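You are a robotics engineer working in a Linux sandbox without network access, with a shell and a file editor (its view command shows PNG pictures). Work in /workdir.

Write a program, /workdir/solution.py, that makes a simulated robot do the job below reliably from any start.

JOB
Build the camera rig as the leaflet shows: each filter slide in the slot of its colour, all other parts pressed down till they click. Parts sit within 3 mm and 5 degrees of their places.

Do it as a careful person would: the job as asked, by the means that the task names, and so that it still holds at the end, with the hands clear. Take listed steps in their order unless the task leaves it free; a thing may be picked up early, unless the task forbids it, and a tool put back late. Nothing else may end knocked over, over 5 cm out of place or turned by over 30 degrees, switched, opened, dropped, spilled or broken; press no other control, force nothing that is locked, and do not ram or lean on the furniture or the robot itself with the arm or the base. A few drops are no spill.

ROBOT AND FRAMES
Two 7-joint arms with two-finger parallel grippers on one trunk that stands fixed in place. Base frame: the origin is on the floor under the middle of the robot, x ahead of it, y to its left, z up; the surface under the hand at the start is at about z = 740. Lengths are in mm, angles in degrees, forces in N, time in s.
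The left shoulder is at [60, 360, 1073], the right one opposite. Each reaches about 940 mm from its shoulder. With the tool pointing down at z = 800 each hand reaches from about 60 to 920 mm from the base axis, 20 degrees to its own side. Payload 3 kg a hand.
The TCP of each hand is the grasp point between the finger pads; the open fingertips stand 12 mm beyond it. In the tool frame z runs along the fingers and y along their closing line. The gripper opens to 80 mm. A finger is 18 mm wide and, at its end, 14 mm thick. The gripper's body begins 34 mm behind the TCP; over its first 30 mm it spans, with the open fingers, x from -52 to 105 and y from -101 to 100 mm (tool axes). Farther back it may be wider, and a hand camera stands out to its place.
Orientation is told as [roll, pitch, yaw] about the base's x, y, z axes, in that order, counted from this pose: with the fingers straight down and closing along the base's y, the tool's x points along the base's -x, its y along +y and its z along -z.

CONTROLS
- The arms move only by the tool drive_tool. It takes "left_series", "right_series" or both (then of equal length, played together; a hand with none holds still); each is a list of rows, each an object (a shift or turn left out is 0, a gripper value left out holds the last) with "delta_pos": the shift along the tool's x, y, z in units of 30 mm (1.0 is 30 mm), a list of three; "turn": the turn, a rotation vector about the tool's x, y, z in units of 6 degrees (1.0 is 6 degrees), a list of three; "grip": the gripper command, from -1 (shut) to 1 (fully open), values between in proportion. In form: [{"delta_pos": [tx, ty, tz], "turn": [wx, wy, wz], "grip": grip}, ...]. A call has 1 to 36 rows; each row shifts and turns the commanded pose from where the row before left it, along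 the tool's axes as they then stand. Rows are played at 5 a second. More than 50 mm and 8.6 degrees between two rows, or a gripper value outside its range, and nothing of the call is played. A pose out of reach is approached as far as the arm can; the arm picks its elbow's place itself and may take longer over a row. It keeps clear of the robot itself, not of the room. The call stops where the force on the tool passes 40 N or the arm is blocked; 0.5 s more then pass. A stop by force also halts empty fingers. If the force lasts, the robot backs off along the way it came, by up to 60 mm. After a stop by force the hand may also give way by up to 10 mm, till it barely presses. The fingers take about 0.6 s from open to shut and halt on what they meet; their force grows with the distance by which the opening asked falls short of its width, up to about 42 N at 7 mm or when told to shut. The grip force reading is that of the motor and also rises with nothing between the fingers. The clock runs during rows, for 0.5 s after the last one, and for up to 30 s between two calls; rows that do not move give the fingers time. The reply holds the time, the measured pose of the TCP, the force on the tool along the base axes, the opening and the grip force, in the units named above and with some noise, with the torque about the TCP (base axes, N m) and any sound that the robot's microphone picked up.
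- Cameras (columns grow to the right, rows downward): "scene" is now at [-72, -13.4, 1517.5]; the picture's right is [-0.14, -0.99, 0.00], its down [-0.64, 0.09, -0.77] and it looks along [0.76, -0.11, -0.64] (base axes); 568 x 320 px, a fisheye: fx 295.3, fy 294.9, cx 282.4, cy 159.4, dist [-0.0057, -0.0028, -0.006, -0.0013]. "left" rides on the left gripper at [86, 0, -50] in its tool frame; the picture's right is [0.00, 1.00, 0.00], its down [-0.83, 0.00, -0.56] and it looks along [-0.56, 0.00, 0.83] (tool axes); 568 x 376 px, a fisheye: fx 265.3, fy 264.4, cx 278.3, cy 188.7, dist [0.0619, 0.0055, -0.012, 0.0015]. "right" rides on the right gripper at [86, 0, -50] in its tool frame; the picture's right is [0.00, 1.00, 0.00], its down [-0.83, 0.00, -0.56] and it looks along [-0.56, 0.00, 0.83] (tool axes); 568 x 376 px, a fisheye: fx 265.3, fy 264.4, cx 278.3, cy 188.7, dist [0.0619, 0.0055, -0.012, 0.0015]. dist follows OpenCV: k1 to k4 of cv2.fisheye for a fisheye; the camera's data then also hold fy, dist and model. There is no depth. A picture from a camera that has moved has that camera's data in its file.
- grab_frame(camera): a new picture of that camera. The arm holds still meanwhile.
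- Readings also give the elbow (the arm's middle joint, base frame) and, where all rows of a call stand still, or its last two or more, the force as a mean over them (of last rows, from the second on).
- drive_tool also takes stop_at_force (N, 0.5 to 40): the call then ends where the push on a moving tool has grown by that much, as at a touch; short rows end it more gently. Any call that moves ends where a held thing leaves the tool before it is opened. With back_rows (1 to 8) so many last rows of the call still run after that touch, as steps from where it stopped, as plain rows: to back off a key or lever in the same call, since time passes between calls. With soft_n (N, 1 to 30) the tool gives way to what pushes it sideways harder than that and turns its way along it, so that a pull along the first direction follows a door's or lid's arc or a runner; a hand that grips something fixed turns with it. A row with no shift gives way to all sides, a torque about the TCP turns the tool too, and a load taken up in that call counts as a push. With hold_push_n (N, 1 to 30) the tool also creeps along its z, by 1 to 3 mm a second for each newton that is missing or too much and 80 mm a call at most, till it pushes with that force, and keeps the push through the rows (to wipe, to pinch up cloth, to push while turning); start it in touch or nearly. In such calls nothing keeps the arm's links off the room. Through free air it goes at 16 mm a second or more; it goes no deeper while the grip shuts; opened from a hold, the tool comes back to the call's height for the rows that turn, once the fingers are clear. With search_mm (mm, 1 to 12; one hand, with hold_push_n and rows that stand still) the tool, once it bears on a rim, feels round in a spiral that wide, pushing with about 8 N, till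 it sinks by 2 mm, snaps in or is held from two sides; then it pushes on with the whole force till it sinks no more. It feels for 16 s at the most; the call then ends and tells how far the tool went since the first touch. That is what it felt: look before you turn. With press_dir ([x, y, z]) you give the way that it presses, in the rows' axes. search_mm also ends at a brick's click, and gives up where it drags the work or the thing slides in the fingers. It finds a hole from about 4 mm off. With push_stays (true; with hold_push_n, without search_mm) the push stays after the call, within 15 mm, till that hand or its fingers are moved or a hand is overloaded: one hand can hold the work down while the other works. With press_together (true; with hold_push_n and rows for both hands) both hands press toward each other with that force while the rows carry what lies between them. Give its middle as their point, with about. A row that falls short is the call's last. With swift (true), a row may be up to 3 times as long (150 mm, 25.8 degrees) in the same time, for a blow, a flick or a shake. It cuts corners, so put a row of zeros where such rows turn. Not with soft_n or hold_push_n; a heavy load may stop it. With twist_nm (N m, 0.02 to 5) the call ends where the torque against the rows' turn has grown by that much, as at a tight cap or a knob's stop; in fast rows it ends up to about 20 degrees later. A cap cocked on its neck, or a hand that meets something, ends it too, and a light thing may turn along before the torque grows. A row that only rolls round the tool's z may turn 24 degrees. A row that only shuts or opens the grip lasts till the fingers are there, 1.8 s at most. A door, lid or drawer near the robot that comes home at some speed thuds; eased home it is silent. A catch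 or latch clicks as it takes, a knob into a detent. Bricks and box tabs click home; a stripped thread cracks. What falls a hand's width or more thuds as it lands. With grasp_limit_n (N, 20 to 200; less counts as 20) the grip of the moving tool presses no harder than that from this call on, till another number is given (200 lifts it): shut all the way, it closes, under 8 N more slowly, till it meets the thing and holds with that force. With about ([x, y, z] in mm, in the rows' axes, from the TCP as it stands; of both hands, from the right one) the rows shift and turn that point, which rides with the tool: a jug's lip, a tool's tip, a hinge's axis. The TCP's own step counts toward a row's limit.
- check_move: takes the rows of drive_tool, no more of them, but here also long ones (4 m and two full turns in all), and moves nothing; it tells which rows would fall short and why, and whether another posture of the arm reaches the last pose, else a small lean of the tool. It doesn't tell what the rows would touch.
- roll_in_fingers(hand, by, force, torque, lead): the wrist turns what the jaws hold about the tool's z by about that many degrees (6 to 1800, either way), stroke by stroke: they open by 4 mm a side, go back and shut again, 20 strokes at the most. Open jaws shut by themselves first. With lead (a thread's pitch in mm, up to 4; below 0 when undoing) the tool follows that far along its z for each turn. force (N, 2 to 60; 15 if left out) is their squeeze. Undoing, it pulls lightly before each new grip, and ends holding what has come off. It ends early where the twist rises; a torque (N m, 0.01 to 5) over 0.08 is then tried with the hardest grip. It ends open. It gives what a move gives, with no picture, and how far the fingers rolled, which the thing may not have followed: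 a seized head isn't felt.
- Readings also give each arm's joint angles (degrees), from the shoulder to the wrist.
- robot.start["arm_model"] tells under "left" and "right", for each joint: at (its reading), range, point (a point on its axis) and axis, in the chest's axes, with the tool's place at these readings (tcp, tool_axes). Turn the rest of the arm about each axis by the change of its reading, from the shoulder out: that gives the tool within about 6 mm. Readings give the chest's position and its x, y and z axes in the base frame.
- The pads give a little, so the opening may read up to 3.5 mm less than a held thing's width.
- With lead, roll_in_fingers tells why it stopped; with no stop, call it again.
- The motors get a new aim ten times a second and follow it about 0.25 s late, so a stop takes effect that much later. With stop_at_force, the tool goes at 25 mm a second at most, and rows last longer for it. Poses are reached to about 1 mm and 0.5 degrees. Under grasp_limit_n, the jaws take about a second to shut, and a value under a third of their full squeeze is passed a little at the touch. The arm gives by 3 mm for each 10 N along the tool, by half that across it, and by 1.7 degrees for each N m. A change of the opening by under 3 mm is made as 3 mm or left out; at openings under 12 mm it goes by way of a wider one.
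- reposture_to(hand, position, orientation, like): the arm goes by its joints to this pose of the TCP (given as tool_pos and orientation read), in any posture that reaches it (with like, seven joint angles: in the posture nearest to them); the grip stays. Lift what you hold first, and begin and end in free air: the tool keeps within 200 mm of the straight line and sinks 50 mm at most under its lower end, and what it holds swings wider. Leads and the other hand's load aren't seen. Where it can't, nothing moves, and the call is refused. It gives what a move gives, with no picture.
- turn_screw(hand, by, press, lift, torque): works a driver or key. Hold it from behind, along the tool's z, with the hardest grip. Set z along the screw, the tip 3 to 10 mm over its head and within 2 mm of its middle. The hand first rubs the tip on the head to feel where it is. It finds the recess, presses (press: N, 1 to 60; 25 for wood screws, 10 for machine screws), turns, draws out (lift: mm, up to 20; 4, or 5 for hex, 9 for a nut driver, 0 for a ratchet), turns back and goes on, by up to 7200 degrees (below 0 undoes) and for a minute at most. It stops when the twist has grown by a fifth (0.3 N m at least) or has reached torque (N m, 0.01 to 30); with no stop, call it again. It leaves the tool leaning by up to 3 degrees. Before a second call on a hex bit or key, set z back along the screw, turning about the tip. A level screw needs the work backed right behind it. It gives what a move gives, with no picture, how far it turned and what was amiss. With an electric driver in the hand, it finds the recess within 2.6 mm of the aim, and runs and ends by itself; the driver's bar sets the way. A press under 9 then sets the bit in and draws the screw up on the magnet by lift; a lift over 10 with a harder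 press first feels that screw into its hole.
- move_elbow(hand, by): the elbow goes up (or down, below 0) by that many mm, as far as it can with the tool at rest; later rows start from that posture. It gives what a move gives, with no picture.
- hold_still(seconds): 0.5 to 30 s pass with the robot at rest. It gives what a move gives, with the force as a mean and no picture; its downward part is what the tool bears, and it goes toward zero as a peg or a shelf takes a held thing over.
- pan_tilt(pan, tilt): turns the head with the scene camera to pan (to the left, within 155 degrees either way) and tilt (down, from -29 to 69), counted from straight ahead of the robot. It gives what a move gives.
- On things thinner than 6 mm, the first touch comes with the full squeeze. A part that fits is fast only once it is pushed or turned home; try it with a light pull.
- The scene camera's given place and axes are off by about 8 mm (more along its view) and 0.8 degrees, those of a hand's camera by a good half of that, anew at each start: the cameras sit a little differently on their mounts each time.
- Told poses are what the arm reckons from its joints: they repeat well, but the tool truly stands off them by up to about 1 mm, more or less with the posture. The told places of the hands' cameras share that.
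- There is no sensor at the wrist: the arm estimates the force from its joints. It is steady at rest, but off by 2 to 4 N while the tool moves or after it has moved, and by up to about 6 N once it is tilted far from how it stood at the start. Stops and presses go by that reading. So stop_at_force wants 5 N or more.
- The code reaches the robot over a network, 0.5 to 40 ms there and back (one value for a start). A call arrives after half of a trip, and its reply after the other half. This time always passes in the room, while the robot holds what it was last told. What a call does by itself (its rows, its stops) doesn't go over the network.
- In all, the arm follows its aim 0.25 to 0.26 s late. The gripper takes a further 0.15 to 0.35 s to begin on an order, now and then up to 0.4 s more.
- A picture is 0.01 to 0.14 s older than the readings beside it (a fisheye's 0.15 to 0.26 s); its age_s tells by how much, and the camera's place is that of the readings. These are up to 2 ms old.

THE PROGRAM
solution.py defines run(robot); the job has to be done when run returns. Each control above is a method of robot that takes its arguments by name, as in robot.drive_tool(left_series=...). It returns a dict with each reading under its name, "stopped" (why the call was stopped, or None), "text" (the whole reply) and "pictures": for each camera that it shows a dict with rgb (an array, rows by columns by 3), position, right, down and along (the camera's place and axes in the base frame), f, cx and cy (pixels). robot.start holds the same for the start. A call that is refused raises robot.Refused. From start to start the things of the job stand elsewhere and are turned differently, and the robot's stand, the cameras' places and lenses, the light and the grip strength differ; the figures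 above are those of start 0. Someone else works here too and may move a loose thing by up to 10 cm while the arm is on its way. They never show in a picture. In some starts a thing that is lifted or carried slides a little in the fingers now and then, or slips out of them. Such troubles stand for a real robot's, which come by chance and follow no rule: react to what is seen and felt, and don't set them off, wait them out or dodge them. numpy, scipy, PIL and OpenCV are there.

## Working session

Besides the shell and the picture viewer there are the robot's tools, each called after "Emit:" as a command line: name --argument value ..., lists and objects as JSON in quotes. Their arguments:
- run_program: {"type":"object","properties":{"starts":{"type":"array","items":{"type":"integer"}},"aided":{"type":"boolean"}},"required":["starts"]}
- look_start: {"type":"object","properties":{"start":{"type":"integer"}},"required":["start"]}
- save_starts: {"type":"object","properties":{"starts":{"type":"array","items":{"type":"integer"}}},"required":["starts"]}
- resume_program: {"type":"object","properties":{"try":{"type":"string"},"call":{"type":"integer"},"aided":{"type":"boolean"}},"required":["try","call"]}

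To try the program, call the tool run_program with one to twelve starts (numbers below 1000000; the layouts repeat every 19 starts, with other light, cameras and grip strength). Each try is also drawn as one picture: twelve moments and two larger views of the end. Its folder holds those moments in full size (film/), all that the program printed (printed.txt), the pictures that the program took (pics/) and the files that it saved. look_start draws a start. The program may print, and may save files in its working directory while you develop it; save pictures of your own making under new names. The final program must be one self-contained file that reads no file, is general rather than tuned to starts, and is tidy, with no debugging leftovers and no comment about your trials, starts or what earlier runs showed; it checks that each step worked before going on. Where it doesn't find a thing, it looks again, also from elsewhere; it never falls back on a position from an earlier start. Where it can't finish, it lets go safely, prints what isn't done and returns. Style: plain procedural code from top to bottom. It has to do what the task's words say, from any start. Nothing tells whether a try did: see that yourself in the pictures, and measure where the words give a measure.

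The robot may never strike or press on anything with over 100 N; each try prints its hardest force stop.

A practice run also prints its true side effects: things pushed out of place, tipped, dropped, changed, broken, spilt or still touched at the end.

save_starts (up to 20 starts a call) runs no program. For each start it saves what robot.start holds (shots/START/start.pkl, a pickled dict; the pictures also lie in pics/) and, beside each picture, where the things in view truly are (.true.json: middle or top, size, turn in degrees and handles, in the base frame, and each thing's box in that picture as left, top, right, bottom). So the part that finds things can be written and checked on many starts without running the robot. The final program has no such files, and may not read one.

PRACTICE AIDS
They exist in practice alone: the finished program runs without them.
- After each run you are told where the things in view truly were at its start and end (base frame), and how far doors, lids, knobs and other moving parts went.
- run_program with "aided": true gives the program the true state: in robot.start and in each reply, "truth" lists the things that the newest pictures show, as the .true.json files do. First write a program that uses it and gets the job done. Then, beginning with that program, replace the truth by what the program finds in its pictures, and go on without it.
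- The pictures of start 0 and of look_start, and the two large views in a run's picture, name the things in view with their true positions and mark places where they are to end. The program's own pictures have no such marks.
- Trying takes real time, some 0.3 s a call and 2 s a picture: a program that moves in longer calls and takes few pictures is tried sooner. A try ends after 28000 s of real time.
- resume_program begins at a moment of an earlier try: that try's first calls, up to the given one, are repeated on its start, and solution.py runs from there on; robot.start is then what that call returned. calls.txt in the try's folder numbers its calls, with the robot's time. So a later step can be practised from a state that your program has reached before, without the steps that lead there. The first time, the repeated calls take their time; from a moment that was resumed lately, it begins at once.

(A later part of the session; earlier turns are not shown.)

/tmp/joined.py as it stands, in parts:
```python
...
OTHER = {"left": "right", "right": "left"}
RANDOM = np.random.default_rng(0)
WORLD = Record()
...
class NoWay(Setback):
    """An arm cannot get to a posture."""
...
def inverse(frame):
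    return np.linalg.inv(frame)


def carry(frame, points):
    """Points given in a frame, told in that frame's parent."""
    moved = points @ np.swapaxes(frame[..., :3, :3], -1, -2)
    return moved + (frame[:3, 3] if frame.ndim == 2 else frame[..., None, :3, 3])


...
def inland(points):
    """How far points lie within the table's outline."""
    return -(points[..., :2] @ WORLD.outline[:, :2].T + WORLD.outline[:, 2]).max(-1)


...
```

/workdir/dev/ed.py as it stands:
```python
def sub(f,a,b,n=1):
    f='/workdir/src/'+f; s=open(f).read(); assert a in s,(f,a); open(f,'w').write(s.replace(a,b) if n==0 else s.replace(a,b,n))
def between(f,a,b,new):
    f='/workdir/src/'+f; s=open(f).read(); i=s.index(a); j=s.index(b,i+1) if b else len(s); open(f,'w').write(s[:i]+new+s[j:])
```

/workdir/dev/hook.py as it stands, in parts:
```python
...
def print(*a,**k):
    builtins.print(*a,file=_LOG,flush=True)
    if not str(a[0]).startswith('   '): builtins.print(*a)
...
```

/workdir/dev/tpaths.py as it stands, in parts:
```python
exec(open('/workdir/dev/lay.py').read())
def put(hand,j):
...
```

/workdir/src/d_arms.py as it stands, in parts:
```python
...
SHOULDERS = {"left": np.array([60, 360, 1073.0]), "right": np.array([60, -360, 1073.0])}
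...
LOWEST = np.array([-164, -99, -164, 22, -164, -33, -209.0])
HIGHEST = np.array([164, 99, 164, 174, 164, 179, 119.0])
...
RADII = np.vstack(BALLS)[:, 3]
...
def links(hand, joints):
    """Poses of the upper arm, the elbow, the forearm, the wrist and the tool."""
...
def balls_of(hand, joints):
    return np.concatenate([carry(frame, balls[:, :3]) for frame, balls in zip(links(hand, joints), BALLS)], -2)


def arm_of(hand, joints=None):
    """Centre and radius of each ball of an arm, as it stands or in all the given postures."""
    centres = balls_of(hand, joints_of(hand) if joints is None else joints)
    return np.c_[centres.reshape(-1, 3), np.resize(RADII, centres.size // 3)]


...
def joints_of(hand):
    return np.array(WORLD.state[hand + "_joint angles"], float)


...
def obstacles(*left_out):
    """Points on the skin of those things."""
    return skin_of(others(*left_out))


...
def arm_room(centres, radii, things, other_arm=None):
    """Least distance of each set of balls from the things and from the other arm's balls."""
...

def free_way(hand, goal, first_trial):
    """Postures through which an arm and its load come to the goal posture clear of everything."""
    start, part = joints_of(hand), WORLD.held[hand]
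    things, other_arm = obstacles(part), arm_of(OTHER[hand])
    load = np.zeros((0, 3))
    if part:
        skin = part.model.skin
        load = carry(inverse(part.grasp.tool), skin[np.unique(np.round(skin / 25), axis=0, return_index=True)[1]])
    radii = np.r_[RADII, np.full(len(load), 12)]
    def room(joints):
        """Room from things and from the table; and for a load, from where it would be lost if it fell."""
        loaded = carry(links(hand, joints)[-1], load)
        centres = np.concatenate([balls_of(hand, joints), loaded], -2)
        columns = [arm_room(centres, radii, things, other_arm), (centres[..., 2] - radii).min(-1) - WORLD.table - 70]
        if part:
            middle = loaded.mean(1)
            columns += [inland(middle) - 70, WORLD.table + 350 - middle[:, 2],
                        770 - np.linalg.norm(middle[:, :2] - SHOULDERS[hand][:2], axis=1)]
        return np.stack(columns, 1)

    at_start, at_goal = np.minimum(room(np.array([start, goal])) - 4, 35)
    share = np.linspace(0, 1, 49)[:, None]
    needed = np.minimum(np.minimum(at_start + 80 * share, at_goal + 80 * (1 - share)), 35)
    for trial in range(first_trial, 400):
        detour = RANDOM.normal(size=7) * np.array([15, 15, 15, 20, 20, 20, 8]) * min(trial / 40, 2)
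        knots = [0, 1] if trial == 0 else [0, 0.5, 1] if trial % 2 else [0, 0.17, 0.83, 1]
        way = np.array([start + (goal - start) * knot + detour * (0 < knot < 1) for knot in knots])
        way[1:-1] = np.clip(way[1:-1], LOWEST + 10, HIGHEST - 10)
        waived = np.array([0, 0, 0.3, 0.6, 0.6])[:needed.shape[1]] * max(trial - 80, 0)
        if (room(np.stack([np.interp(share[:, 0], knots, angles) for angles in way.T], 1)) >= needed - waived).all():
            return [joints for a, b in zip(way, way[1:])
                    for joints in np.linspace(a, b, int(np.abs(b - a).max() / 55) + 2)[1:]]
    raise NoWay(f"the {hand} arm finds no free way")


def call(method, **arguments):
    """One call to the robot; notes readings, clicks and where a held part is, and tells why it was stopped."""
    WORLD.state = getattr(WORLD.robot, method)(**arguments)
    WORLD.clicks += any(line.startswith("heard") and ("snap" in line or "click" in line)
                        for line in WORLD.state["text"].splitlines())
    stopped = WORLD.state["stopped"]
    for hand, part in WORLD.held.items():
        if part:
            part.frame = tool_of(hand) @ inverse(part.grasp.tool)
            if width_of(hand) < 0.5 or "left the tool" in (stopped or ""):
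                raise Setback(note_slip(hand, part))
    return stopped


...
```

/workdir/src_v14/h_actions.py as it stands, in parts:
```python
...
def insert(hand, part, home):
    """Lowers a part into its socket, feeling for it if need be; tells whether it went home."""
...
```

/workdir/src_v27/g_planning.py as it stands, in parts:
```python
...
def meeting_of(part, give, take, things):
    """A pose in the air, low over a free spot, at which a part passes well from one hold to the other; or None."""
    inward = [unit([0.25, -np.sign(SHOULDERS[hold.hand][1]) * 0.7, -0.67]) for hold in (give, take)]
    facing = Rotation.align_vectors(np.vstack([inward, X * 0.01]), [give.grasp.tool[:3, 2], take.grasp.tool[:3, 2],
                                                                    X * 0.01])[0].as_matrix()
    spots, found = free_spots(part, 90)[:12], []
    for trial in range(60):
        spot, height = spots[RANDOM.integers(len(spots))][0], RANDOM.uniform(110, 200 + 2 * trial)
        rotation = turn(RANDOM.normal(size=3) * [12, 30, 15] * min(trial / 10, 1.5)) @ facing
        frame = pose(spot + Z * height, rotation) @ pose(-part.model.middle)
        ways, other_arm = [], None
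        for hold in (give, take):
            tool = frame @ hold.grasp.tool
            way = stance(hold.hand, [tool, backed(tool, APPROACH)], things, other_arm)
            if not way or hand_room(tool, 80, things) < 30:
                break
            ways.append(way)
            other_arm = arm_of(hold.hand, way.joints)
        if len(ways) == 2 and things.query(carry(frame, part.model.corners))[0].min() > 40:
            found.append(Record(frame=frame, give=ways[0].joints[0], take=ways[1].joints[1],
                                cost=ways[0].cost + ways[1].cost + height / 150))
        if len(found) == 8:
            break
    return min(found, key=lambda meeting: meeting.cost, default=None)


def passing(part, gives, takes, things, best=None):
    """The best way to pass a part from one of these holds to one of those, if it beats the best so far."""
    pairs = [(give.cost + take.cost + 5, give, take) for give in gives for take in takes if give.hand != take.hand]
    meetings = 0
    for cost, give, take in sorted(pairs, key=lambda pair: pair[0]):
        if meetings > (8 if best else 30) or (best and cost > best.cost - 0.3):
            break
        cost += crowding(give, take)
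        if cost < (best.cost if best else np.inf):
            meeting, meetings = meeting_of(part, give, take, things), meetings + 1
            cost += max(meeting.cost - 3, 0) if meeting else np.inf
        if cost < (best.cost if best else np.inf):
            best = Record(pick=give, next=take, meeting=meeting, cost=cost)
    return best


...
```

```bash
cd /workdir && python3 - <<'EOF'
import sys; sys.path.insert(0,'/workdir/dev')
from ed import *
sub('d_arms.py','''            middle = loaded.mean(1)
            columns += [inland(middle) - 70, WORLD.table + 350 - middle[:, 2],
''','''            middle = loaded.mean(1)
            height = middle[:, 2] - WORLD.table
            columns += [inland(middle) - 0.7 * height - 10, 320 - height,
''')
sub('d_arms.py','np.array([0, 0, 0.3, 0.6, 0.6])','np.array([0, 0, 0.7, 0.7, 0.6])')
sub('g_planning.py','''                                cost=ways[0].cost + ways[1].cost + height / 150))''','''                                cost=ways[0].cost + ways[1].cost + height / 150
                                + max(0.7 * height + 60 - inland(spot), 0) / 40))''')
EOF
(python3 dev/tpaths.py 0 1 2 3 4 5 6 7 8 > /tmp/p1.txt 2>&1 & python3 dev/tpaths.py 9 10 11 12 13 14 17 18 > /tmp/p2.txt 2>&1; wait); cat /tmp/p1.txt /tmp/p2.txt
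```

```text
4 matte box a NOWAY
8 monitor a NOWAY
96 legs; cols: hmax inlandmin ratio sharerisky calls deg cpu hmean
5 [185.56  85.     0.41   0.     2.    55.5    0.06 141.56]
25 [210.5  151.23   0.63   0.     3.    84.6    0.11 167.96]
50 [243.07 196.64   0.85   0.     4.   116.32   0.28 196.28]
75 [267.18 219.57   0.95   0.05   4.   144.12   0.97 220.95]
95 [325.81 255.57   1.32   0.38   5.   189.31   3.53 253.24]
mean [245.24 181.71   0.83   0.06   3.53 116.95   0.88 197.28]
80 legs; cols: hmax inlandmin ratio sharerisky calls deg cpu hmean
5 [179.17  58.5    0.35   0.     2.    46.11   0.04 137.73]
25 [204.27 158.25   0.67   0.     3.    79.58   0.11 171.4 ]
50 [245.65 180.09   0.78   0.     3.5  106.69   0.29 191.01]
75 [284.36 205.     0.92   0.     4.   151.78   1.22 223.97]
95 [369.19 245.     1.17   0.41   5.   185.14   4.5  255.61]
mean [251.59 173.98   0.78   0.07   3.35 113.42   1.02 197.  ]
```

```bash
cd /workdir && python3 - <<'EOF'
import sys; sys.path.insert(0,'/workdir/dev')
from ed import *
between('d_arms.py','def free_way(','def call(','''def hazard(points):
    """How bad it would be if a part fell from these points: from high up, near the table's edge or far out."""
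    height, reach = points[..., 2] - WORLD.table, np.linalg.norm(points[..., :2], axis=-1)
    return ((np.maximum(0.7 * height + 60 - inland(points), 0) / 60) ** 2 + (np.maximum(reach - 740, 0) / 60) ** 2
            + (height / 220) ** 2)


def free_way(hand, goal, first_trial):
    """Postures through which an arm comes to the goal posture clear of everything, a load by the safest way."""
    start, part = joints_of(hand), WORLD.held[hand]
    things, other_arm = obstacles(part), arm_of(OTHER[hand])
    share, ways = np.linspace(0, 1, 49), []
    for trial in range(first_trial, 400):
        detour = RANDOM.normal(size=7) * np.array([15, 15, 15, 20, 20, 20, 8]) * min(trial / 40, 2)
        knots = [0, 1] if trial == 0 else [0, 0.5, 1] if trial % 2 else [0, 0.17, 0.83, 1]
        corners = np.array([start + (goal - start) * knot + detour * (0 < knot < 1) for knot in knots])
        corners[1:-1] = np.clip(corners[1:-1], LOWEST + 10, HIGHEST - 10)
        ways.append(Record(corners=corners, length=np.abs(np.diff(corners, axis=0)).max(1).sum(),
                           joints=np.stack([np.interp(share, knots, angles) for angles in corners.T], 1)))
    load = np.zeros((0, 3))
    if part:
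        skin = part.model.skin
        load = carry(inverse(part.grasp.tool), skin[np.unique(np.round(skin / 25), axis=0, return_index=True)[1]])
        ways.sort(key=lambda way: (way.length + 30) * (1 + hazard(
            carry(links(hand, way.joints)[-1], load.mean(0, keepdims=True))).mean()))
    radii = np.r_[RADII, np.full(len(load), 12)]

    def room(joints):
        """Room from things and from the table."""
        centres = np.concatenate([balls_of(hand, joints), carry(links(hand, joints)[-1], load)], -2)
        return np.c_[arm_room(centres, radii, things, other_arm), (centres[..., 2] - radii).min(-1) - WORLD.table - 70]

    at_start, at_goal = np.minimum(room(np.array([start, goal])) - 4, 35)
    needed = np.minimum(np.minimum(at_start + 80 * share[:, None], at_goal + 80 * (1 - share[:, None])), 35)
    for way in ways:
        if (room(way.joints) >= needed).all():
            return [joints for a, b in zip(way.corners, way.corners[1:])
                    for joints in np.linspace(a, b, int(np.abs(b - a).max() / 55) + 2)[1:]]
    raise NoWay(f"the {hand} arm finds no free way")


''')
sub('g_planning.py','''                                cost=ways[0].cost + ways[1].cost + height / 150
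                                + max(0.7 * height + 60 - inland(spot), 0) / 40))''','''                                cost=ways[0].cost + ways[1].cost + 0.5 + hazard(spot + Z * height)))''')
EOF
(python3 dev/tpaths.py 0 1 2 3 4 5 6 7 8 > /tmp/p1.txt 2>&1 & python3 dev/tpaths.py 9 10 11 12 13 14 17 18 > /tmp/p2.txt 2>&1; wait); cat /tmp/p1.txt /tmp/p2.txt
```

```text
98 legs; cols: hmax inlandmin ratio sharerisky calls deg cpu hmean
5 [171.83  85.8    0.45   0.     2.    53.75   0.47 133.04]
25 [198.06 150.67   0.63   0.     3.    79.7    0.79 161.64]
50 [223.5  165.     0.81   0.     4.   105.12   1.16 181.19]
75 [253.58 215.11   0.99   0.05   4.   137.75   1.7  208.07]
95 [307.11 262.43   1.28   0.24   4.15 173.89   2.6  238.7 ]
mean [231.13 178.46   0.83   0.04   3.36 110.56   1.31 183.61]
80 legs; cols: hmax inlandmin ratio sharerisky calls deg cpu hmean
5 [156.09  61.9    0.41   0.     2.    45.93   0.56 128.35]
25 [201.93 160.01   0.74   0.     2.75  77.03   0.84 160.72]
50 [230.14 196.53   0.83   0.     3.   106.41   1.28 184.19]
75 [262.68 212.7    1.05   0.     4.   126.91   1.62 211.69]
95 [352.05 261.22   1.24   0.25   4.   168.14   3.16 244.12]
mean [238.91 184.23   0.87   0.03   3.16 104.4    1.41 187.13]
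```

```bash
cd /workdir && python3 - <<'EOF'
import sys; sys.path.insert(0,'/workdir/dev')
from ed import *
between('d_arms.py','def hazard(','def free_way(','''def hazard(points):
    """How bad it would be if a part fell from these points: from high up, near the table's edge or far out."""
    height = points[..., 2] - WORLD.table
    near_edge = np.maximum(0.7 * height + 60 - inland(points), 0)
    far_out = np.maximum(np.linalg.norm(np.abs(points[..., :2]) - SHOULDERS["left"][:2], axis=-1) - 710, 0)
    return (height / 220) ** 2 + (near_edge / 60) ** 2 + (far_out / 60) ** 2


''')
sub('g_planning.py','ways[1].cost + 0.5 + hazard','ways[1].cost + hazard')
sub('g_planning.py','max(meeting.cost - 3, 0)','max(meeting.cost - 2.5, 0)')
EOF
awk 'length>120' src/*.py; sh dev/mk.sh
```

```text
(no output)
```

Emit:
run_program --starts '[123,127,122,121]' --aided true

```text
start 123: the program ran to its end; ended at 1759 s after 1174 calls; force stops 0; side effects: none; picture: runs/039_start123/film.png
truly, at the start (base frame, mm): camera table stand middle [624.0, -23.0, 764.0], turned 117.0 degrees; orange filter slide middle [792.0, -411.0, 794.0], turned -56.0 degrees; blue filter slide middle [766.0, -371.0, 794.0], turned -56.0 degrees; box camera middle [505.0, 235.0, 768.0], turned 88.0 degrees; block battery middle [676.0, 344.0, 758.0], turned -112.0 degrees; matte box middle [471.0, -313.0, 767.0], turned -170.0 degrees; carrying handle middle [937.0, 315.0, 756.0], turned -115.0 degrees; field monitor middle [761.0, -265.0, 751.0], turned -179.0 degrees; slotted holder middle [779.0, -391.0, 750.0], turned -56.0 degrees
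truly, at the end (base frame, mm): camera table stand middle [624.0, -23.0, 764.0], turned 117.0 degrees; orange filter slide middle [578.0, 69.0, 836.0], turned -63.0 degrees; blue filter slide middle [570.0, 85.0, 836.0], turned -63.0 degrees; box camera middle [617.0, -10.0, 821.0], turned 117.0 degrees; block battery middle [670.0, -114.0, 810.0], turned -64.0 degrees; matte box middle [570.0, 84.0, 820.0], turned 117.0 degrees; carrying handle middle [633.0, -41.0, 879.0], turned 117.0 degrees; field monitor middle [621.0, -16.0, 934.0], turned 117.0 degrees
truly, parts that move: light switch rocker turns from -7 (shut) to 7 (open) degrees: 7 at the start, 7 to 7 on the way, 7 at the end
off camera True [-10.6  -0.8  43.3   1. ]
off battery True [-103.     0.6   35.8    1. ]
off matte box True [112.6  -0.7  34.7   1. ]
off blue slide True [122.7  -0.1  47.3   1. ]
off orange slide True [104.4  -0.9  47.2   1. ]
off handle True [-15.2   0.5 114.3   1. ]
off monitor True [  8.3   0.1 157.9   1. ]
The rig is built.
clock 1758.7 calls 1174 cpu 244.533627837

start 127: the program ran to its end; ended at 997 s after 707 calls; force stops 0; side effects: none; picture: runs/039_start127/film.png
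truly, at the start (base frame, mm): camera table stand middle [667.0, -49.0, 764.0], turned -124.0 degrees; orange filter slide middle [638.0, -313.0, 794.0], turned -87.0 degrees; blue filter slide middle [636.0, -265.0, 794.0], turned -87.0 degrees; box camera middle [562.0, 426.0, 768.0], turned 53.0 degrees; block battery middle [685.0, 232.0, 758.0], turned 23.0 degrees; matte box middle [953.0, -269.0, 767.0], turned 12.0 degrees; carrying handle middle [839.0, 270.0, 756.0], turned -24.0 degrees; field monitor middle [869.0, -93.0, 751.0], turned -64.0 degrees; slotted holder middle [637.0, -289.0, 750.0], turned -87.0 degrees
truly, at the end (base frame, mm): camera table stand middle [667.0, -49.0, 764.0], turned -124.0 degrees; orange filter slide middle [611.0, -134.0, 836.0], turned -123.0 degrees; blue filter slide middle [600.0, -150.0, 836.0], turned -123.0 degrees; box camera middle [659.0, -62.0, 821.0], turned -123.0 degrees; block battery middle [723.0, 36.0, 810.0], turned 56.0 degrees; matte box middle [600.0, -150.0, 820.0], turned -123.0 degrees; carrying handle middle [678.0, -33.0, 879.0], turned -123.0 degrees; field monitor middle [663.0, -56.0, 934.0], turned -123.0 degrees
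off camera True [-10.1  -0.3  43.3   1. ]
off battery True [-102.3    0.1   35.4    1. ]
off matte box True [111.8   0.3  34.8   1. ]
off blue slide True [121.3   0.3  47.2   1. ]
off orange slide True [101.9   0.5  46.7   1. ]
Setback: the handle has shifted in the fingers.
off handle True [-15.1   0.1 114.7   1. ]
off monitor True [  9.    0.2 158.9   1. ]
The rig is built.
clock 997.4 calls 707 cpu 182.276185723

start 122: the program ran to its end; ended at 782 s after 564 calls; force stops 0; side effects: none; picture: runs/039_start122/film.png
truly, at the start (base frame, mm): camera table stand middle [632.0, -10.0, 764.0], turned -91.0 degrees; orange filter slide middle [540.0, -532.0, 794.0], turned -65.0 degrees; blue filter slide middle [520.0, -488.0, 794.0], turned -65.0 degrees; box camera middle [489.0, 312.0, 768.0], turned -15.0 degrees; block battery middle [458.0, 2.0, 758.0], turned -17.0 degrees; matte box middle [569.0, -315.0, 767.0], turned 45.0 degrees; carrying handle middle [758.0, -83.0, 756.0], turned 48.0 degrees; field monitor middle [812.0, -416.0, 751.0], turned 67.0 degrees; slotted holder middle [530.0, -510.0, 750.0], turned -65.0 degrees
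truly, at the end (base frame, mm): camera table stand middle [632.0, -10.0, 764.0], turned -91.0 degrees; orange filter slide middle [540.0, -532.0, 794.0], turned -65.0 degrees; blue filter slide middle [520.0, -488.0, 794.0], turned -65.0 degrees; box camera middle [277.0, 394.0, 768.0], turned 43.0 degrees; block battery middle [458.0, 2.0, 758.0], turned -17.0 degrees; matte box middle [569.0, -315.0, 767.0], turned 45.0 degrees; carrying handle middle [758.0, -83.0, 756.0], turned 48.0 degrees; field monitor middle [812.0, -416.0, 751.0], turned 67.0 degrees; slotted holder middle [530.0, -510.0, 750.0], turned -65.0 degrees
Setback: the camera has left the fingers.
Setback: the camera is not to be seen.
Setback: the camera is not to be seen.
Setback: the camera is not to be seen.
Not built in: camera, battery, matte box, blue slide, orange slide, handle, monitor
clock 781.5 calls 563 cpu 134.982466802

start 121: the program ran to its end; ended at 789 s after 567 calls; force stops 0; side effects: none; picture: runs/039_start121/film.png
truly, at the start (base frame, mm): camera table stand middle [531.0, -11.0, 764.0], turned 127.0 degrees; orange filter slide middle [677.0, -411.0, 794.0], turned -85.0 degrees; blue filter slide middle [673.0, -363.0, 794.0], turned -85.0 degrees; box camera middle [560.0, 289.0, 768.0], turned -135.0 degrees; block battery middle [761.0, 212.0, 758.0], turned 171.0 degrees; matte box middle [653.0, -241.0, 767.0], turned -104.0 degrees; carrying handle middle [759.0, 60.0, 756.0], turned -104.0 degrees; field monitor middle [783.0, -188.0, 751.0], turned 147.0 degrees; slotted holder middle [675.0, -387.0, 750.0], turned -85.0 degrees
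truly, at the end (base frame, mm): camera table stand middle [531.0, -11.0, 764.0], turned 127.0 degrees; orange filter slide middle [469.0, 71.0, 836.0], turned -53.0 degrees; blue filter slide middle [457.0, 86.0, 836.0], turned -53.0 degrees; box camera middle [522.0, 1.0, 821.0], turned 127.0 degrees; block battery middle [592.0, -93.0, 810.0], turned 127.0 degrees; matte box middle [458.0, 85.0, 820.0], turned 127.0 degrees; carrying handle middle [543.0, -27.0, 879.0], turned 127.0 degrees; field monitor middle [526.0, -4.0, 934.0], turned 127.0 degrees
off camera True [-10.3  -0.6  43.5   1. ]
off battery True [-102.    -0.5   35.6    1. ]
off matte box True [112.1   0.1  34.9   1. ]
off blue slide True [122.9   0.   47.6   1. ]
off orange slide True [103.7  -0.4  47.7   1. ]
off handle True [-15.   -0.4 114.3   1. ]
off monitor True [  7.   -0.1 158.6   1. ]
The rig is built.
clock 789.1 calls 567 cpu 116.477446598
```

```bash
cd /workdir && cp final_027.py solution.py; cut -c1-200 runs/039_start122/log.txt | head -90
```

```text
   #31 find stand True 1.18/1.07 24 places [630.9  -3.2 766.4] err [-1.1  6.8  2.4] tilt 0
   #31 find leaflet True 1.26 24 places [ 855.2 -120.4  781. ] err [-68.8 -20.4 -92. ] tilt 0
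   #32 POSTURE [  5.5   2.6  26.8 113.   -4.5  67.6  -2.8] [ 20.6   2.3  11.4 113.   -3.5  67.6  -3.7]
   #45 POSTURE [-16.5  -3.8  20.3 119.3   5.8  64.8 -57.6] [-27.9  -4.3  31.2 119.5   6.8  64.7 -58.4]
   calib stand err [-0.8  0.8  0.3] tilt 0 [ 2.8  1.  -0.6  0.4  0.3  0.4] [ 0.6 -2.6  2.6  0.6 -0.4 -0.3]
   #58 find blue slide True 1.21/0.91/0.77 4 places [ 518.3 -488.   793.1] err [-1.7  0.  -0.9] tilt 0
   #58 find orange slide True 1.27/0.92/0.84 5 places [ 538.9 -531.2  793.5] err [-1.1  0.8 -0.5] tilt 0
   #58 find camera True 1.53/1.36/1.23 19 places [488.3 311.4 767.6] err [-0.7 -0.6 -0.4] tilt 90
   #58 find matte box True 1.41/1.25/1.12 15 places [ 568.3 -314.5  766.9] err [-0.7  0.5 -0.1] tilt 90
   #58 find monitor True 1.65/1.60/1.30 10 places [ 811.9 -415.7  749.5] err [-0.1  0.3 -1.5] tilt 94
   #58 find handle True 1.52/1.07/1.01 8 places [757.5 -83.3 755.6] err [-0.5 -0.3 -0.4] tilt 90
   #58 find battery True 1.64/1.62/1.59 6 places [457.9   1.9 757.6] err [-0.1 -0.1 -0.4] tilt 90
   #58 t76 >> locate camera
   #60 POSTURE [ 23.8  -1.6 -10.6 136.6   9.7  42.2 -17.9] [ 13.   -1.5   0.2 136.5  10.   42.2 -17.9]
   #68 find camera True 1.63/1.63/1.34 1 places [488.6 311.2 767.9] err [-0.4 -0.8 -0.1] tilt 90
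   route camera 16 cost 10.6 left [43. 17. 36.] o80 c2.8 -> right [-15.   0.  58.] o78 c2.1 tilt 15
   #68 t120 >> pick_up camera
   #71 t128 left drive_tool {} grip pos [529.6 302.4 871.5] F [0.1 1.2 0.1] T [-17. -15. -10.] w 80.0 g 0 | 
   #73 track l camera 0.80/0.80 W181 d [0.2 0.3 0.4] [-0. -0.  0.] err [-0.1 -0.5  0.3] tilt 90
   #75 track l camera 0.75/0.75 W172 d [ 0.  -0.  -0.3] [-0.  -0.1  0.1] err [-0.1 -0.5  0. ] tilt 90
   #76 t133 left drive_tool {'stop_at_force': 10}  pos [507.1 309.2 785.5] F [ 0.6  1.1 -0.2] T [-4. -3. 28.] w 80.0 g 0 | 
   #77 t134 left drive_tool {} grip pos [506.9 309.  785.3] F [1.1 0.4 0.5] T [-7.  7. 23.] w 71.9 g 38 | 
   #80 track l camera 0.73/0.73 W136 d [-0.4 -0.4  0.5] [-0.   0.1  0.1] err [-0.7  0.   0.3] tilt 90
   route camera 1 cost 7.7 left [43. 17. 35.] o80 c0.0 -> right [ 0.  0. 58.] o78 c1.7 tilt 15
   #80 t137 >> hand_over camera
   #84 track l camera 0.63/0.63 W139 d [-0.1  0.   0. ] [-0.1 -0.1  0. ] err [ 0.1 -0.1  0.5] tilt 45
   #89 t153 right drive_tool {} grip pos [401.8  35.7 963.4] F [ 0.5 -1.6 -0.4] T [ 14. -35. -31.] w 80.0 g 0 | 
   #91 track r camera 0.49/0.49 W198 d [ 0.4 -0.7  0.3] [0.9 0.4 0. ] err [ 0.5 -0.6  0.9] tilt 45
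   #93 track r camera 0.49/0.49 W207 d [ 0.1 -0.  -0.4] [ 0.2 -0.2  0. ] err [ 0.7 -0.5  0.5] tilt 45
   #94 t158 right drive_tool {'stop_at_force': 10}  pos [417.8 100.5 903.2] F [-0.7 -0.9  0.3] T [  6. -54. -49.] w 80.0 g 0 | 
   #95 t160 right drive_tool {} grip pos [417.7 101.  903.6] F [-0.1 -0.5  0.9] T [ 15. -37. -15.] w 56.2 g 38 | 
   #96 t161 left drive_tool {} grip pos [454.9 136.8 902.4] F [ 0.6  0.7 -0.1] T [-35.  12.  20.] w 80.0 g 0 | 
   #99 t169 LOST in reposture_to [array([ 430.8,  466.4, 1119.8]), array([418. , 100.8, 904.2])] []
Setback: the camera has left the fingers.
   #99 t169 >> locate camera
   #110 find camera False 0.01 1 places  
   #110 find camera False 1.18/1.09/1.08 2 places  
   #128 t208 right drive_tool {} grip pos [ 513.  -399.6 1130.5] F [-0.2 -0.9 -2.3] T [  1. -21. -13.] w 80.0 g 0 | 
   #140 find camera True 1.29/1.25/1.25 5 places [281.8 392.1 782.1] err [ 4.8 -1.9 14.1] tilt 90
   #142 find camera False  1 places  
   #142 find camera False  0 places  
   #172 find camera False 0.75/0.75/0.74 4 places  
   #174 find camera False  1 places  
   #174 find camera False  0 places  
   #202 find camera True 1.33/1.29/1.27 5 places [281.7 392.1 781.8] err [ 4.7 -1.9 13.8] tilt 90
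   #204 find camera False  1 places  
   #204 find camera False  0 places  
   #233 find camera True 1.34/1.29/1.28 5 places [281.4 392.  781.8] err [ 4.4 -2.  13.8] tilt 90
   #235 find camera False  1 places  
   #235 find camera False  0 places  
   #264 find camera False 0.77/0.76/0.75 4 places  
Setback: the camera is not to be seen.
   #264 t380 >> locate camera
   #265 find camera False  1 places  
   #265 find camera False  0 places  
   #295 find camera True 1.35/0.76/0.76 5 places [281.6 392.  781.7] err [ 4.6 -2.  13.7] tilt 90
   #297 find camera False  1 places  
   #297 find camera False  0 places  
   #324 find camera True 1.33/1.31/1.29 4 places [285.2 389.  778.7] err [ 8.2 -5.  10.7] tilt 90
   #325 find camera False  1 places  
   #325 find camera False  0 places  
   #353 find camera True 1.44/1.35/1.35 5 places [283.6 389.9 778.9] err [ 6.6 -4.1 10.9] tilt 90
   #355 find camera False  1 places  
   #355 find camera False  0 places  
   #385 find camera False 0.75/0.75/0.74 4 places  
   #387 find camera False  1 places  
   #387 find camera False  0 places  
   #414 find camera True 1.33/1.02/1.01 5 places [282.8 390.5 778.8] err [ 5.8 -3.5 10.8] tilt 90
Setback: the camera is not to be seen.
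   #414 t578 >> locate camera
   #415 find camera False  1 places  
   #415 find camera False  0 places  
   #442 find camera True 1.36/0.89/0.86 5 places [282.6 390.7 778.6] err [ 5.6 -3.3 10.6] tilt 90
   #443 find camera False  1 places  
   #443 find camera False  0 places  
   #472 find camera True 1.37/1.06/1.05 4 places [282.2 391.1 778.7] err [ 5.2 -2.9 10.7] tilt 90
   #473 find camera False  1 places  
   #473 find camera False  0 places  
   #501 find camera True 1.36/1.24/1.23 5 places [282.1 391.1 778.6] err [ 5.1 -2.9 10.6] tilt 90
   #503 find camera False  1 places  
   #503 find camera False  0 places  
   #533 find camera False 0.75/0.75/0.74 4 places  
   #535 find camera False  1 places  
   #535 find camera False  0 places  
   #562 find camera True 1.40/1.35/1.35 5 places [282.4 391.2 778.4] err [ 5.4 -2.8 10.4] tilt 90
Setback: the camera is not to be seen.
Not built in: camera, battery, matte box, blue slide, orange slide, handle, monitor
clock 781.5 calls 563 cpu 134.982466802
```

```bash
cd /workdir && grep -E ">>|find|route|MOVED|hold_push" runs/039_start123/log.txt | cut -c1-210 | head -150
```

```text
   #32 find stand True 1.27/1.06 24 places [623.1 -25.2 762.4] err [-0.9 -2.2 -1.6] tilt 0
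   #32 find leaflet True 1.51 24 places [899.7 -30.4 780.8] err [-74.3 -30.4 -92.2] tilt 0
   #59 find blue slide True 1.16 4 places [ 763.7 -370.2  792. ] err [-2.3  0.8 -2. ] tilt 0
   #59 find orange slide True 1.44 5 places [ 791.7 -410.6  792.7] err [-0.3  0.4 -1.3] tilt 0
   #59 find camera True 1.64/1.54/1.18 15 places [505.1 235.2 767.4] err [ 0.1  0.2 -0.6] tilt 90
   #59 find matte box True 1.47/1.27/1.14 11 places [ 470.8 -312.8  767. ] err [-0.2  0.2 -0. ] tilt 90
   #59 find monitor True 1.69/1.45/1.18 6 places [ 760.8 -264.3  750.3] err [-0.2  0.7 -0.7] tilt 94
   #59 find handle True 1.44/1.14/1.11 4 places [936.5 316.2 756.4] err [-0.5  1.2  0.4] tilt 90
   #59 find battery True 1.70/1.69/1.65 2 places [675.5 343.8 757.2] err [-0.5 -0.2 -0.8] tilt 90
   #59 t76 >> locate handle
   #68 find handle True 1.38/1.38/1.09 1 places [937.  315.7 755.2] err [ 0.   0.7 -0.8] tilt 90
   #68 t118 >> fetch handle
   #68 t118 >> draw_near handle
   #82 t147 left drive_tool {'hold_push_n': 7}  pos [775.2 298.2 764.2] F [-0.4 -0.6  2.6] T [17. -3.  9.] w 0.0 g 33 | 
   #83 t149 >> locate handle
   #93 find handle False 0.00 1 places  
   #93 find handle True 1.37/1.11/1.06 3 places [934.9 317.1 757. ] err [-1.1  1.1  1. ] tilt 90
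   #93 find battery True 1.53/1.53/1.50 1 places [676.  344.3 758.5] err [0.  0.3 0.5] tilt 90
   #101 find handle True 1.43/1.43/1.14 1 places [935.6 316.4 755.5] err [-0.4  0.4 -0.5] tilt 90
   #101 t172 >> locate handle
   #109 find handle True 1.43/1.43/1.11 1 places [936.1 316.2 755.3] err [ 0.1  0.2 -0.7] tilt 90
   #109 t186 >> fetch handle
   #109 t186 >> draw_near handle
   #120 t210 left drive_tool {'hold_push_n': 7}  pos [777.7 263.6 765.3] F [-0.6 -1.4  3.1] T [ 12. -11.  19.] w 0.0 g 21 | 
   #121 t212 >> locate handle
   #127 MOVED carrying handle [936.0, 316.0, 756.0] -114.0 90 -> [928.0, 308.0, 756.0] -111.0 90
   #132 find handle False 0.00 1 places  
   #132 find handle True 1.45/1.14/1.10 3 places [928.2 308.1 755. ] err [ 0.2  0.1 -1. ] tilt 90
   #142 find handle True 1.46/1.46/1.12 1 places [927.5 307.7 755.4] err [-0.5 -0.3 -0.6] tilt 90
   #142 t239 >> locate handle
   #150 find handle True 1.41/1.41/1.11 1 places [927.6 307.8 755.5] err [-0.4 -0.2 -0.5] tilt 90
   #150 t253 >> fetch handle
   #150 t253 >> draw_near handle
   #160 t276 left drive_tool {'hold_push_n': 7}  pos [769.1 290.  761.3] F [-0.4 -0.7  2.7] T [  6. -14.   1.] w 0.0 g 33 | 
   #161 t278 >> locate handle
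   #166 MOVED block battery [676.0, 344.0, 758.0] -112.0 90 -> [673.0, 345.0, 758.0] -115.0 90
   #166 MOVED carrying handle [928.0, 308.0, 756.0] -111.0 90 -> [929.0, 311.0, 756.0] -104.0 90
   #171 find handle False 0.00 1 places  
   #171 find handle True 1.34/1.09/1.08 3 places [928.3 311.3 755.6] err [-0.7  0.3 -0.4] tilt 90
   #171 find battery True 1.63/1.63/1.57 1 places [672.2 345.4 757.4] err [-0.8  0.4 -0.6] tilt 90
   #180 find handle True 1.47/1.47/1.13 1 places [928.9 310.9 755.4] err [-0.1 -0.1 -0.6] tilt 90
   #180 t303 >> locate handle
   #188 find handle True 1.47/1.47/1.13 1 places [928.9 310.9 755.7] err [-0.1 -0.1 -0.3] tilt 90
   #188 t317 >> fetch handle
   #188 t317 >> draw_near handle
   #201 t343 left drive_tool {'hold_push_n': 7}  pos [774.7 254.4 766.9] F [-0.9 -1.4  2.5] T [ 26. -10.   1.] w 0.0 g 32 | 
   #202 t345 >> locate handle
   #208 MOVED carrying handle [929.0, 311.0, 756.0] -104.0 90 -> [920.0, 309.0, 756.0] -102.0 90
   #213 find handle False 0.00 1 places  
   #213 find handle True 1.42/1.14/1.11 3 places [920.5 309.5 755.5] err [ 0.5  0.5 -0.5] tilt 90
   #221 find handle True 1.46/1.46/1.14 1 places [920.  309.1 755.5] err [ 0.   0.1 -0.5] tilt 90
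   #221 t370 >> locate handle
   #231 find handle True 1.49/1.49/1.11 1 places [920.3 309.1 755.2] err [ 0.3  0.1 -0.8] tilt 90
   #231 t386 >> fetch handle
   #231 t386 >> draw_near handle
   #241 t409 left drive_tool {'hold_push_n': 7}  pos [766.3 287.  761. ] F [-1.4 -1.4  2.1] T [ 32. -20.   6.] w 0.0 g 33 | 
   #242 t410 >> locate handle
   #247 MOVED carrying handle [920.0, 309.0, 756.0] -102.0 90 -> [921.0, 312.0, 756.0] -100.0 90
   #252 find handle False 0.00 1 places  
   #252 find handle True 1.38/1.11/1.10 3 places [919.8 312.6 755.4] err [-1.2  0.6 -0.6] tilt 90
   #252 find battery True 1.62/1.61/1.58 1 places [672.1 345.3 757.3] err [-0.9  0.3 -0.7] tilt 90
   #262 find handle True 1.50/1.50/1.14 1 places [920.1 312.5 755.6] err [-0.9  0.5 -0.4] tilt 90
   #262 t437 >> locate camera
   #272 find camera True 1.63/1.60/1.32 1 places [505.5 234.9 767.4] err [ 0.5 -0.1 -0.6] tilt 90
   route camera 20 cost 10.2 left [43. 17. 36.] o80 c2.7 -> right [ 0.  0. 58.] o78 c1.4 tilt 15
   #272 t454 >> pick_up camera
   route camera 1 cost 7.5 left [44. 17. 35.] o80 c0.0 -> right [ 0.  0. 58.] o78 c1.4 tilt 15
   #283 t470 >> hand_over camera
   route camera 1 cost 1.4 right [-0. -0. 58.] o78 c0.0 -> right [-0. -0. 58.] o78 c1.4 tilt 15
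   #303 t498 >> set_in camera
   #334 t532 >> locate handle
   #345 find handle True 1.36/1.36/1.06 1 places [920.3 312.2 755.3] err [-0.7  0.2 -0.7] tilt 90
   #345 t552 >> fetch handle
   #345 t552 >> draw_near handle
   #355 t575 left drive_tool {'hold_push_n': 7}  pos [770.6 255.8 762.2] F [-0.3 -1.3  2.8] T [41.  0. 15.] w 0.0 g 32 | 
   #356 t577 >> locate handle
   #360 MOVED block battery [673.0, 345.0, 758.0] -115.0 90 -> [662.0, 343.0, 758.0] -124.0 90
   #364 find handle False 0.00 1 places  
   #364 find handle True 1.39/1.12/1.08 2 places [920.6 312.2 755.5] err [-0.4  0.2 -0.5] tilt 90
   #372 find handle True 1.45/1.45/1.14 1 places [920.7 311.8 755.6] err [-0.3 -0.2 -0.4] tilt 90
   #372 t597 >> locate handle
   #382 find handle True 1.48/1.48/1.13 1 places [920.9 311.9 755.4] err [-0.1 -0.1 -0.6] tilt 90
   #382 t612 >> fetch handle
   #382 t612 >> draw_near handle
   #392 t635 left drive_tool {'hold_push_n': 7}  pos [773.2 255.  761.2] F [-0.6 -1.9  2.9] T [ 35. -16.   3.] w 0.0 g 33 | 
   #393 t637 >> locate handle
   #398 MOVED carrying handle [921.0, 312.0, 756.0] -102.0 90 -> [921.0, 311.0, 756.0] -99.0 90
   #402 find handle False 0.00 1 places  
   #402 find handle True 1.39/1.10/1.10 2 places [920.8 311.9 755.2] err [-0.2  0.9 -0.8] tilt 90
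   #410 find handle True 1.48/1.48/1.14 1 places [920.6 311.6 755.5] err [-0.4  0.6 -0.5] tilt 90
   #410 t660 >> locate handle
   #420 find handle True 1.49/1.49/1.13 1 places [920.7 311.7 755.5] err [-0.3  0.7 -0.5] tilt 90
   #420 t675 >> fetch handle
   #420 t675 >> draw_near handle
   #430 t698 left drive_tool {'hold_push_n': 7}  pos [767.4 289.8 766.6] F [ 0.2 -2.6  5.7] T [58. 32.  8.] w 0.0 g 32 | 
   #431 t700 >> locate handle
   #436 MOVED block battery [662.0, 343.0, 758.0] -124.0 90 -> [640.0, 347.0, 758.0] -130.0 90
   #436 MOVED carrying handle [921.0, 311.0, 756.0] -99.0 90 -> [929.0, 313.0, 756.0] -100.0 90
   #441 find handle False 0.00 1 places  
   #441 find handle True 1.37/1.11/1.10 4 places [928.6 313.2 755.7] err [-0.4  0.2 -0.3] tilt 90
   #441 find battery True 1.71/1.62/1.24 1 places [639.4 346.5 757.6] err [-0.6 -0.5 -0.4] tilt 90
   #450 find handle True 1.46/1.46/1.15 1 places [929.2 313.4 755.6] err [ 0.2  0.4 -0.4] tilt 90
   #450 t725 >> locate handle
   #458 find handle True 1.49/1.49/1.14 1 places [929.2 313.1 755.3] err [ 0.2  0.1 -0.7] tilt 90
   #458 t738 >> fetch handle
   #458 t738 >> draw_near handle
   #470 t764 left drive_tool {'hold_push_n': 7}  pos [780.3 255.5 759.5] F [-1.  -1.4  3.1] T [ 31. -14.   2.] w 0.0 g 32 | 
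   #471 t766 >> locate handle
   #475 MOVED carrying handle [929.0, 313.0, 756.0] -100.0 90 -> [937.0, 310.0, 756.0] -101.0 90
   #479 find handle False 0.00 1 places  
   #479 find handle True 1.39/1.10/1.06 3 places [935.6 310.6 755.7] err [-1.4  0.6 -0.3] tilt 90
   #488 find handle True 1.45/1.44/1.12 1 places [936.3 310.6 755.7] err [-0.7  0.6 -0.3] tilt 90
   #488 t788 >> locate handle
   #497 find handle True 1.49/1.48/1.14 1 places [936.2 310.5 755.7] err [-0.8  0.5 -0.3] tilt 90
   #497 t802 >> fetch handle
   #497 t802 >> draw_near handle
   #512 t832 left drive_tool {'hold_push_n': 7}  pos [778.3 287.9 763.6] F [-0.7 -1.5  2.9] T [25.  3.  6.] w 0.0 g 33 | 
   #513 t834 >> locate handle
   #518 MOVED carrying handle [937.0, 310.0, 756.0] -101.0 90 -> [944.0, 313.0, 756.0] -102.0 90
   #523 find handle False 0.00 1 places  
   #523 find handle True 1.37/1.10/1.09 3 places [943.7 313.6 755.3] err [-0.3  0.6 -0.7] tilt 90
   #532 find handle True 1.45/1.45/1.15 1 places [943.2 313.5 755.4] err [-0.8  0.5 -0.6] tilt 90
   #532 t858 >> locate battery
   #541 find battery True 1.75/1.75/1.72 1 places [639.9 346.7 757. ] err [-0.1 -0.3 -1. ] tilt 90
   route battery 45 cost 9.3 left [ 0.  0. 14.] o63 c2.5 -> right [-5.  0. 56.] o74 c1.1 tilt 0
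   #541 t873 >> pick_up battery
   route battery 1 cost 6.8 left [ 1. -1. 14.] o63 c0.0 -> right [ 0.  0. 56.] o74 c1.1 tilt 0
   #555 t893 >> hand_over battery
   route battery 1 cost 1.2 right [-1. -0. 55.] o74 c0.0 -> right [-1. -0. 55.] o74 c1.2 tilt 2
   #577 t927 >> set_in battery
   #611 t968 >> locate handle
   #621 find handle True 1.48/1.48/1.14 1 places [943.5 313.7 755.6] err [-0.5  0.7 -0.4] tilt 90
   #621 t984 >> fetch handle
   #621 t984 >> draw_near handle
   #634 t1010 left drive_tool {'hold_push_n': 7}  pos [787.  289.4 761.5] F [ 0.4 -0.4  2.5] T [ 27.  15. -18.] w 0.0 g 22 | 
   #635 t1012 >> locate handle
   #640 MOVED carrying handle [944.0, 313.0, 756.0] -102.0 90 -> [949.0, 315.0, 756.0] -104.0 90
   #644 find handle False 0.00 1 places  
   #644 find handle True 1.38/1.10/1.10 3 places [948.8 315.7 755.3] err [-0.2  0.7 -0.7] tilt 90
   #652 find handle True 1.45/1.44/1.14 1 places [948.8 315.3 755.5] err [-0.2  0.3 -0.5] tilt 90
   #652 t1034 >> locate handle
   #660 find handle True 1.47/1.47/1.13 1 places [949.1 315.4 755.2] err [ 0.1  0.4 -0.8] tilt 90
   #660 t1045 >> fetch handle
   #660 t1045 >> draw_near handle
   #672 t1070 left drive_tool {'hold_push_n': 7}  pos [789.6 291.5 763. ] F [-0.2 -0.1  2.1] T [32.  2. -3.] w 0.0 g 33 | 
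   #673 t1072 >> locate handle
   #678 MOVED carrying handle [949.0, 315.0, 756.0] -104.0 90 -> [958.0, 316.0, 756.0] -101.0 90
   #683 find handle False 0.00 1 places  
   #683 find handle True 1.38/1.11/1.10 3 places [957.4 316.7 755.2] err [-0.6  0.7 -0.8] tilt 90
   #692 find handle True 1.44/1.44/1.13 1 places [957.1 316.9 755.4] err [-0.9  0.9 -0.6] tilt 90
```

```bash
cd /workdir && cat > solution.py <<'EOF'
def run(robot):
    s = robot.start
    print([l for l in s["text"].splitlines() if l.startswith(("stopped", "heard", "clock"))], {k: v for k, v in s.items() if k.endswith(("tool_pos", "grip_width", "grasp_force", "contact_force"))})
    for camera in ("left", "right"):
        r = robot.grab_frame(camera=camera)
        print(camera, [(t["name"], t.get("centre"), t.get("yaw"), t.get("tilt")) for t in r.get("truth", []) if "box camera" in t["name"]])
EOF
sed -n 94,103p runs/039_start122/calls.txt; grep -E ">>|hold_push|route" runs/039_start123/log.txt | sed -n '68,110p' | cut -c1-170
```

```text
94 157.7 s drive_tool
95 159.7 s drive_tool
96 161.2 s drive_tool
97 162.6 s drive_tool
98 164.1 s drive_tool
99 166.1 s reposture_to
100 168.6 s hold_still
101 170.7 s reposture_to
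102 172.6 s reposture_to
103 174.7 s reposture_to
   #634 t1010 left drive_tool {'hold_push_n': 7}  pos [787.  289.4 761.5] F [ 0.4 -0.4  2.5] T [ 27.  15. -18.] w 0.0 g 22 | 
   #635 t1012 >> locate handle
   #652 t1034 >> locate handle
   #660 t1045 >> fetch handle
   #660 t1045 >> draw_near handle
   #672 t1070 left drive_tool {'hold_push_n': 7}  pos [789.6 291.5 763. ] F [-0.2 -0.1  2.1] T [32.  2. -3.] w 0.0 g 33 | 
   #673 t1072 >> locate handle
   #692 t1095 >> locate handle
   #700 t1106 >> fetch handle
   #700 t1106 >> draw_near handle
   #711 t1129 left drive_tool {'hold_push_n': 7}  pos [804.  328.6 763.6] F [ 0.4 -0.5  3.6] T [ 17.  20. -11.] w 0.0 g 32 | 
   #712 t1130 >> locate handle
   #730 t1154 >> locate handle
   #738 t1164 >> fetch handle
   #738 t1164 >> draw_near handle
   #751 t1190 left drive_tool {'hold_push_n': 7}  pos [810.9 332.7 766.9] F [ 1.1 -0.7  3.3] T [28. -4. -2.] w 0.0 g 33 | 
   #752 t1192 >> locate handle
   #769 t1213 >> locate handle
   #777 t1224 >> fetch handle
   #777 t1224 >> draw_near handle
   #793 t1251 >> locate handle
   #805 t1266 >> locate matte box
   route matte box 152 cost 11.2 right [35. 30. 88.] o25 c2.0 -> left [  9. -14.  88.] o77 c2.9 tilt 15
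   #815 t1281 >> pick_up matte box
   route matte box 1 cost 9.1 right [34. 31. 87.] o25 c0.0 -> left [  9. -14.  88.] o77 c2.9 tilt 15
   #827 t1299 >> hand_over matte box
   route matte box 1 cost 2.9 left [  9. -14.  89.] o77 c0.0 -> left [  9. -14.  89.] o77 c2.9 tilt 15
   #848 t1331 >> set_in matte box
   #883 t1380 >> locate blue slide
   route blue slide 12 cost 5.1 right [ 0.  0. 94.] o49 c2.6 -> right [ 0.  0. 94.] o49 c2.5 tilt 0
   #893 t1397 >> pick_up blue slide
   route blue slide 1 cost 2.7 right [ 0. -0. 94.] o49 c0.0 -> right [ 0. -0. 94.] o49 c2.7 tilt 0
   #905 t1412 >> set_in blue slide
   #948 t1462 >> locate orange slide
   route orange slide 12 cost 5.3 right [ 0.  0. 94.] o49 c2.7 -> right [ 0.  0. 94.] o49 c2.5 tilt 0
   #960 t1480 >> pick_up orange slide
   route orange slide 1 cost 2.5 right [-0. -0. 95.] o49 c0.0 -> right [-0. -0. 95.] o49 c2.5 tilt 0
   #972 t1495 >> set_in orange slide
   #1017 t1545 >> locate handle
   route handle 15 cost 9.9 left [16.  8. 24.] o71 c2.2 -> right [-18.   0.  37.] o44 c1.7 tilt 30
   #1027 t1561 >> pick_up handle
   route handle 1 cost 7.7 left [15.  8. 24.] o71 c0.0 -> right [-18.   0.  37.] o44 c1.7 tilt 30
   #1040 t1577 >> hand_over handle
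```

Emit:
resume_program --try "039_start122" --call 98 --aided true

```text
start 122: the program ran to its end; ended at 164 s after 2 calls; force stops 0; side effects: rig camera is still touched; picture: runs/040_start122/film.png
truly, at the start (base frame, mm): camera table stand middle [632.0, -10.0, 764.0], turned -91.0 degrees; orange filter slide middle [540.0, -532.0, 794.0], turned -65.0 degrees; blue filter slide middle [520.0, -488.0, 794.0], turned -65.0 degrees; box camera middle [489.0, 312.0, 768.0], turned -15.0 degrees; block battery middle [458.0, 2.0, 758.0], turned -17.0 degrees; matte box middle [569.0, -315.0, 767.0], turned 45.0 degrees; carrying handle middle [758.0, -83.0, 756.0], turned 48.0 degrees; field monitor middle [812.0, -416.0, 751.0], turned 67.0 degrees; slotted holder middle [530.0, -510.0, 750.0], turned -65.0 degrees
truly, at the end (base frame, mm): camera table stand middle [632.0, -10.0, 764.0], turned -91.0 degrees; orange filter slide middle [540.0, -532.0, 794.0], turned -65.0 degrees; blue filter slide middle [520.0, -488.0, 794.0], turned -65.0 degrees; box camera middle [441.0, 120.0, 889.0], turned 11.0 degrees; block battery middle [458.0, 2.0, 758.0], turned -17.0 degrees; matte box middle [569.0, -315.0, 767.0], turned 45.0 degrees; carrying handle middle [758.0, -83.0, 756.0], turned 48.0 degrees; field monitor middle [812.0, -416.0, 751.0], turned 67.0 degrees
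['clock: 164.1'] {'left_tool_pos': [462.7, 200.9, 966.6], 'left_contact_force': [2.7, 0.2, -0.4], 'left_grip_width': 80.0, 'left_grasp_force': 0.1, 'right_tool_pos': [417.8, 101.2, 902.4], 'right_contact_force': [0.3, -1.9, 0.3], 'right_grip_width': 56.2, 'right_grasp_force': 37.7}
left [('box camera', [441.0, 120.0, 890.0], 11.0, 45)]
right [('box camera', [441.0, 120.0, 889.0], 11.0, 45)]
```

Emit:
resume_program --try "039_start122" --call 99 --aided true

```text
start 122: the program ran to its end; ended at 166 s after 2 calls; force stops 0; side effects: rig camera is still touched; picture: runs/041_start122/film.png
truly, at the start (base frame, mm): camera table stand middle [632.0, -10.0, 764.0], turned -91.0 degrees; orange filter slide middle [540.0, -532.0, 794.0], turned -65.0 degrees; blue filter slide middle [520.0, -488.0, 794.0], turned -65.0 degrees; box camera middle [489.0, 312.0, 768.0], turned -15.0 degrees; block battery middle [458.0, 2.0, 758.0], turned -17.0 degrees; matte box middle [569.0, -315.0, 767.0], turned 45.0 degrees; carrying handle middle [758.0, -83.0, 756.0], turned 48.0 degrees; field monitor middle [812.0, -416.0, 751.0], turned 67.0 degrees; slotted holder middle [530.0, -510.0, 750.0], turned -65.0 degrees
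truly, at the end (base frame, mm): camera table stand middle [632.0, -10.0, 764.0], turned -91.0 degrees; orange filter slide middle [540.0, -532.0, 794.0], turned -65.0 degrees; blue filter slide middle [520.0, -488.0, 794.0], turned -65.0 degrees; box camera middle [441.0, 120.0, 889.0], turned 11.0 degrees; block battery middle [458.0, 2.0, 758.0], turned -17.0 degrees; matte box middle [569.0, -315.0, 767.0], turned 45.0 degrees; carrying handle middle [758.0, -83.0, 756.0], turned 48.0 degrees; field monitor middle [812.0, -416.0, 751.0], turned 67.0 degrees
['clock: 165.8'] {'left_tool_pos': [430.1, 467.9, 1120.1], 'left_contact_force': [0.2, 1.2, -1.4], 'left_grip_width': 80.0, 'left_grasp_force': 0.0, 'right_tool_pos': [418.0, 101.3, 902.3], 'right_contact_force': [0.3, -1.9, 0.2], 'right_grip_width': 56.2, 'right_grasp_force': 38.3}
left [('box camera', [441.0, 120.0, 889.0], 11.0, 45)]
right [('box camera', [441.0, 120.0, 889.0], 11.0, 45)]
```

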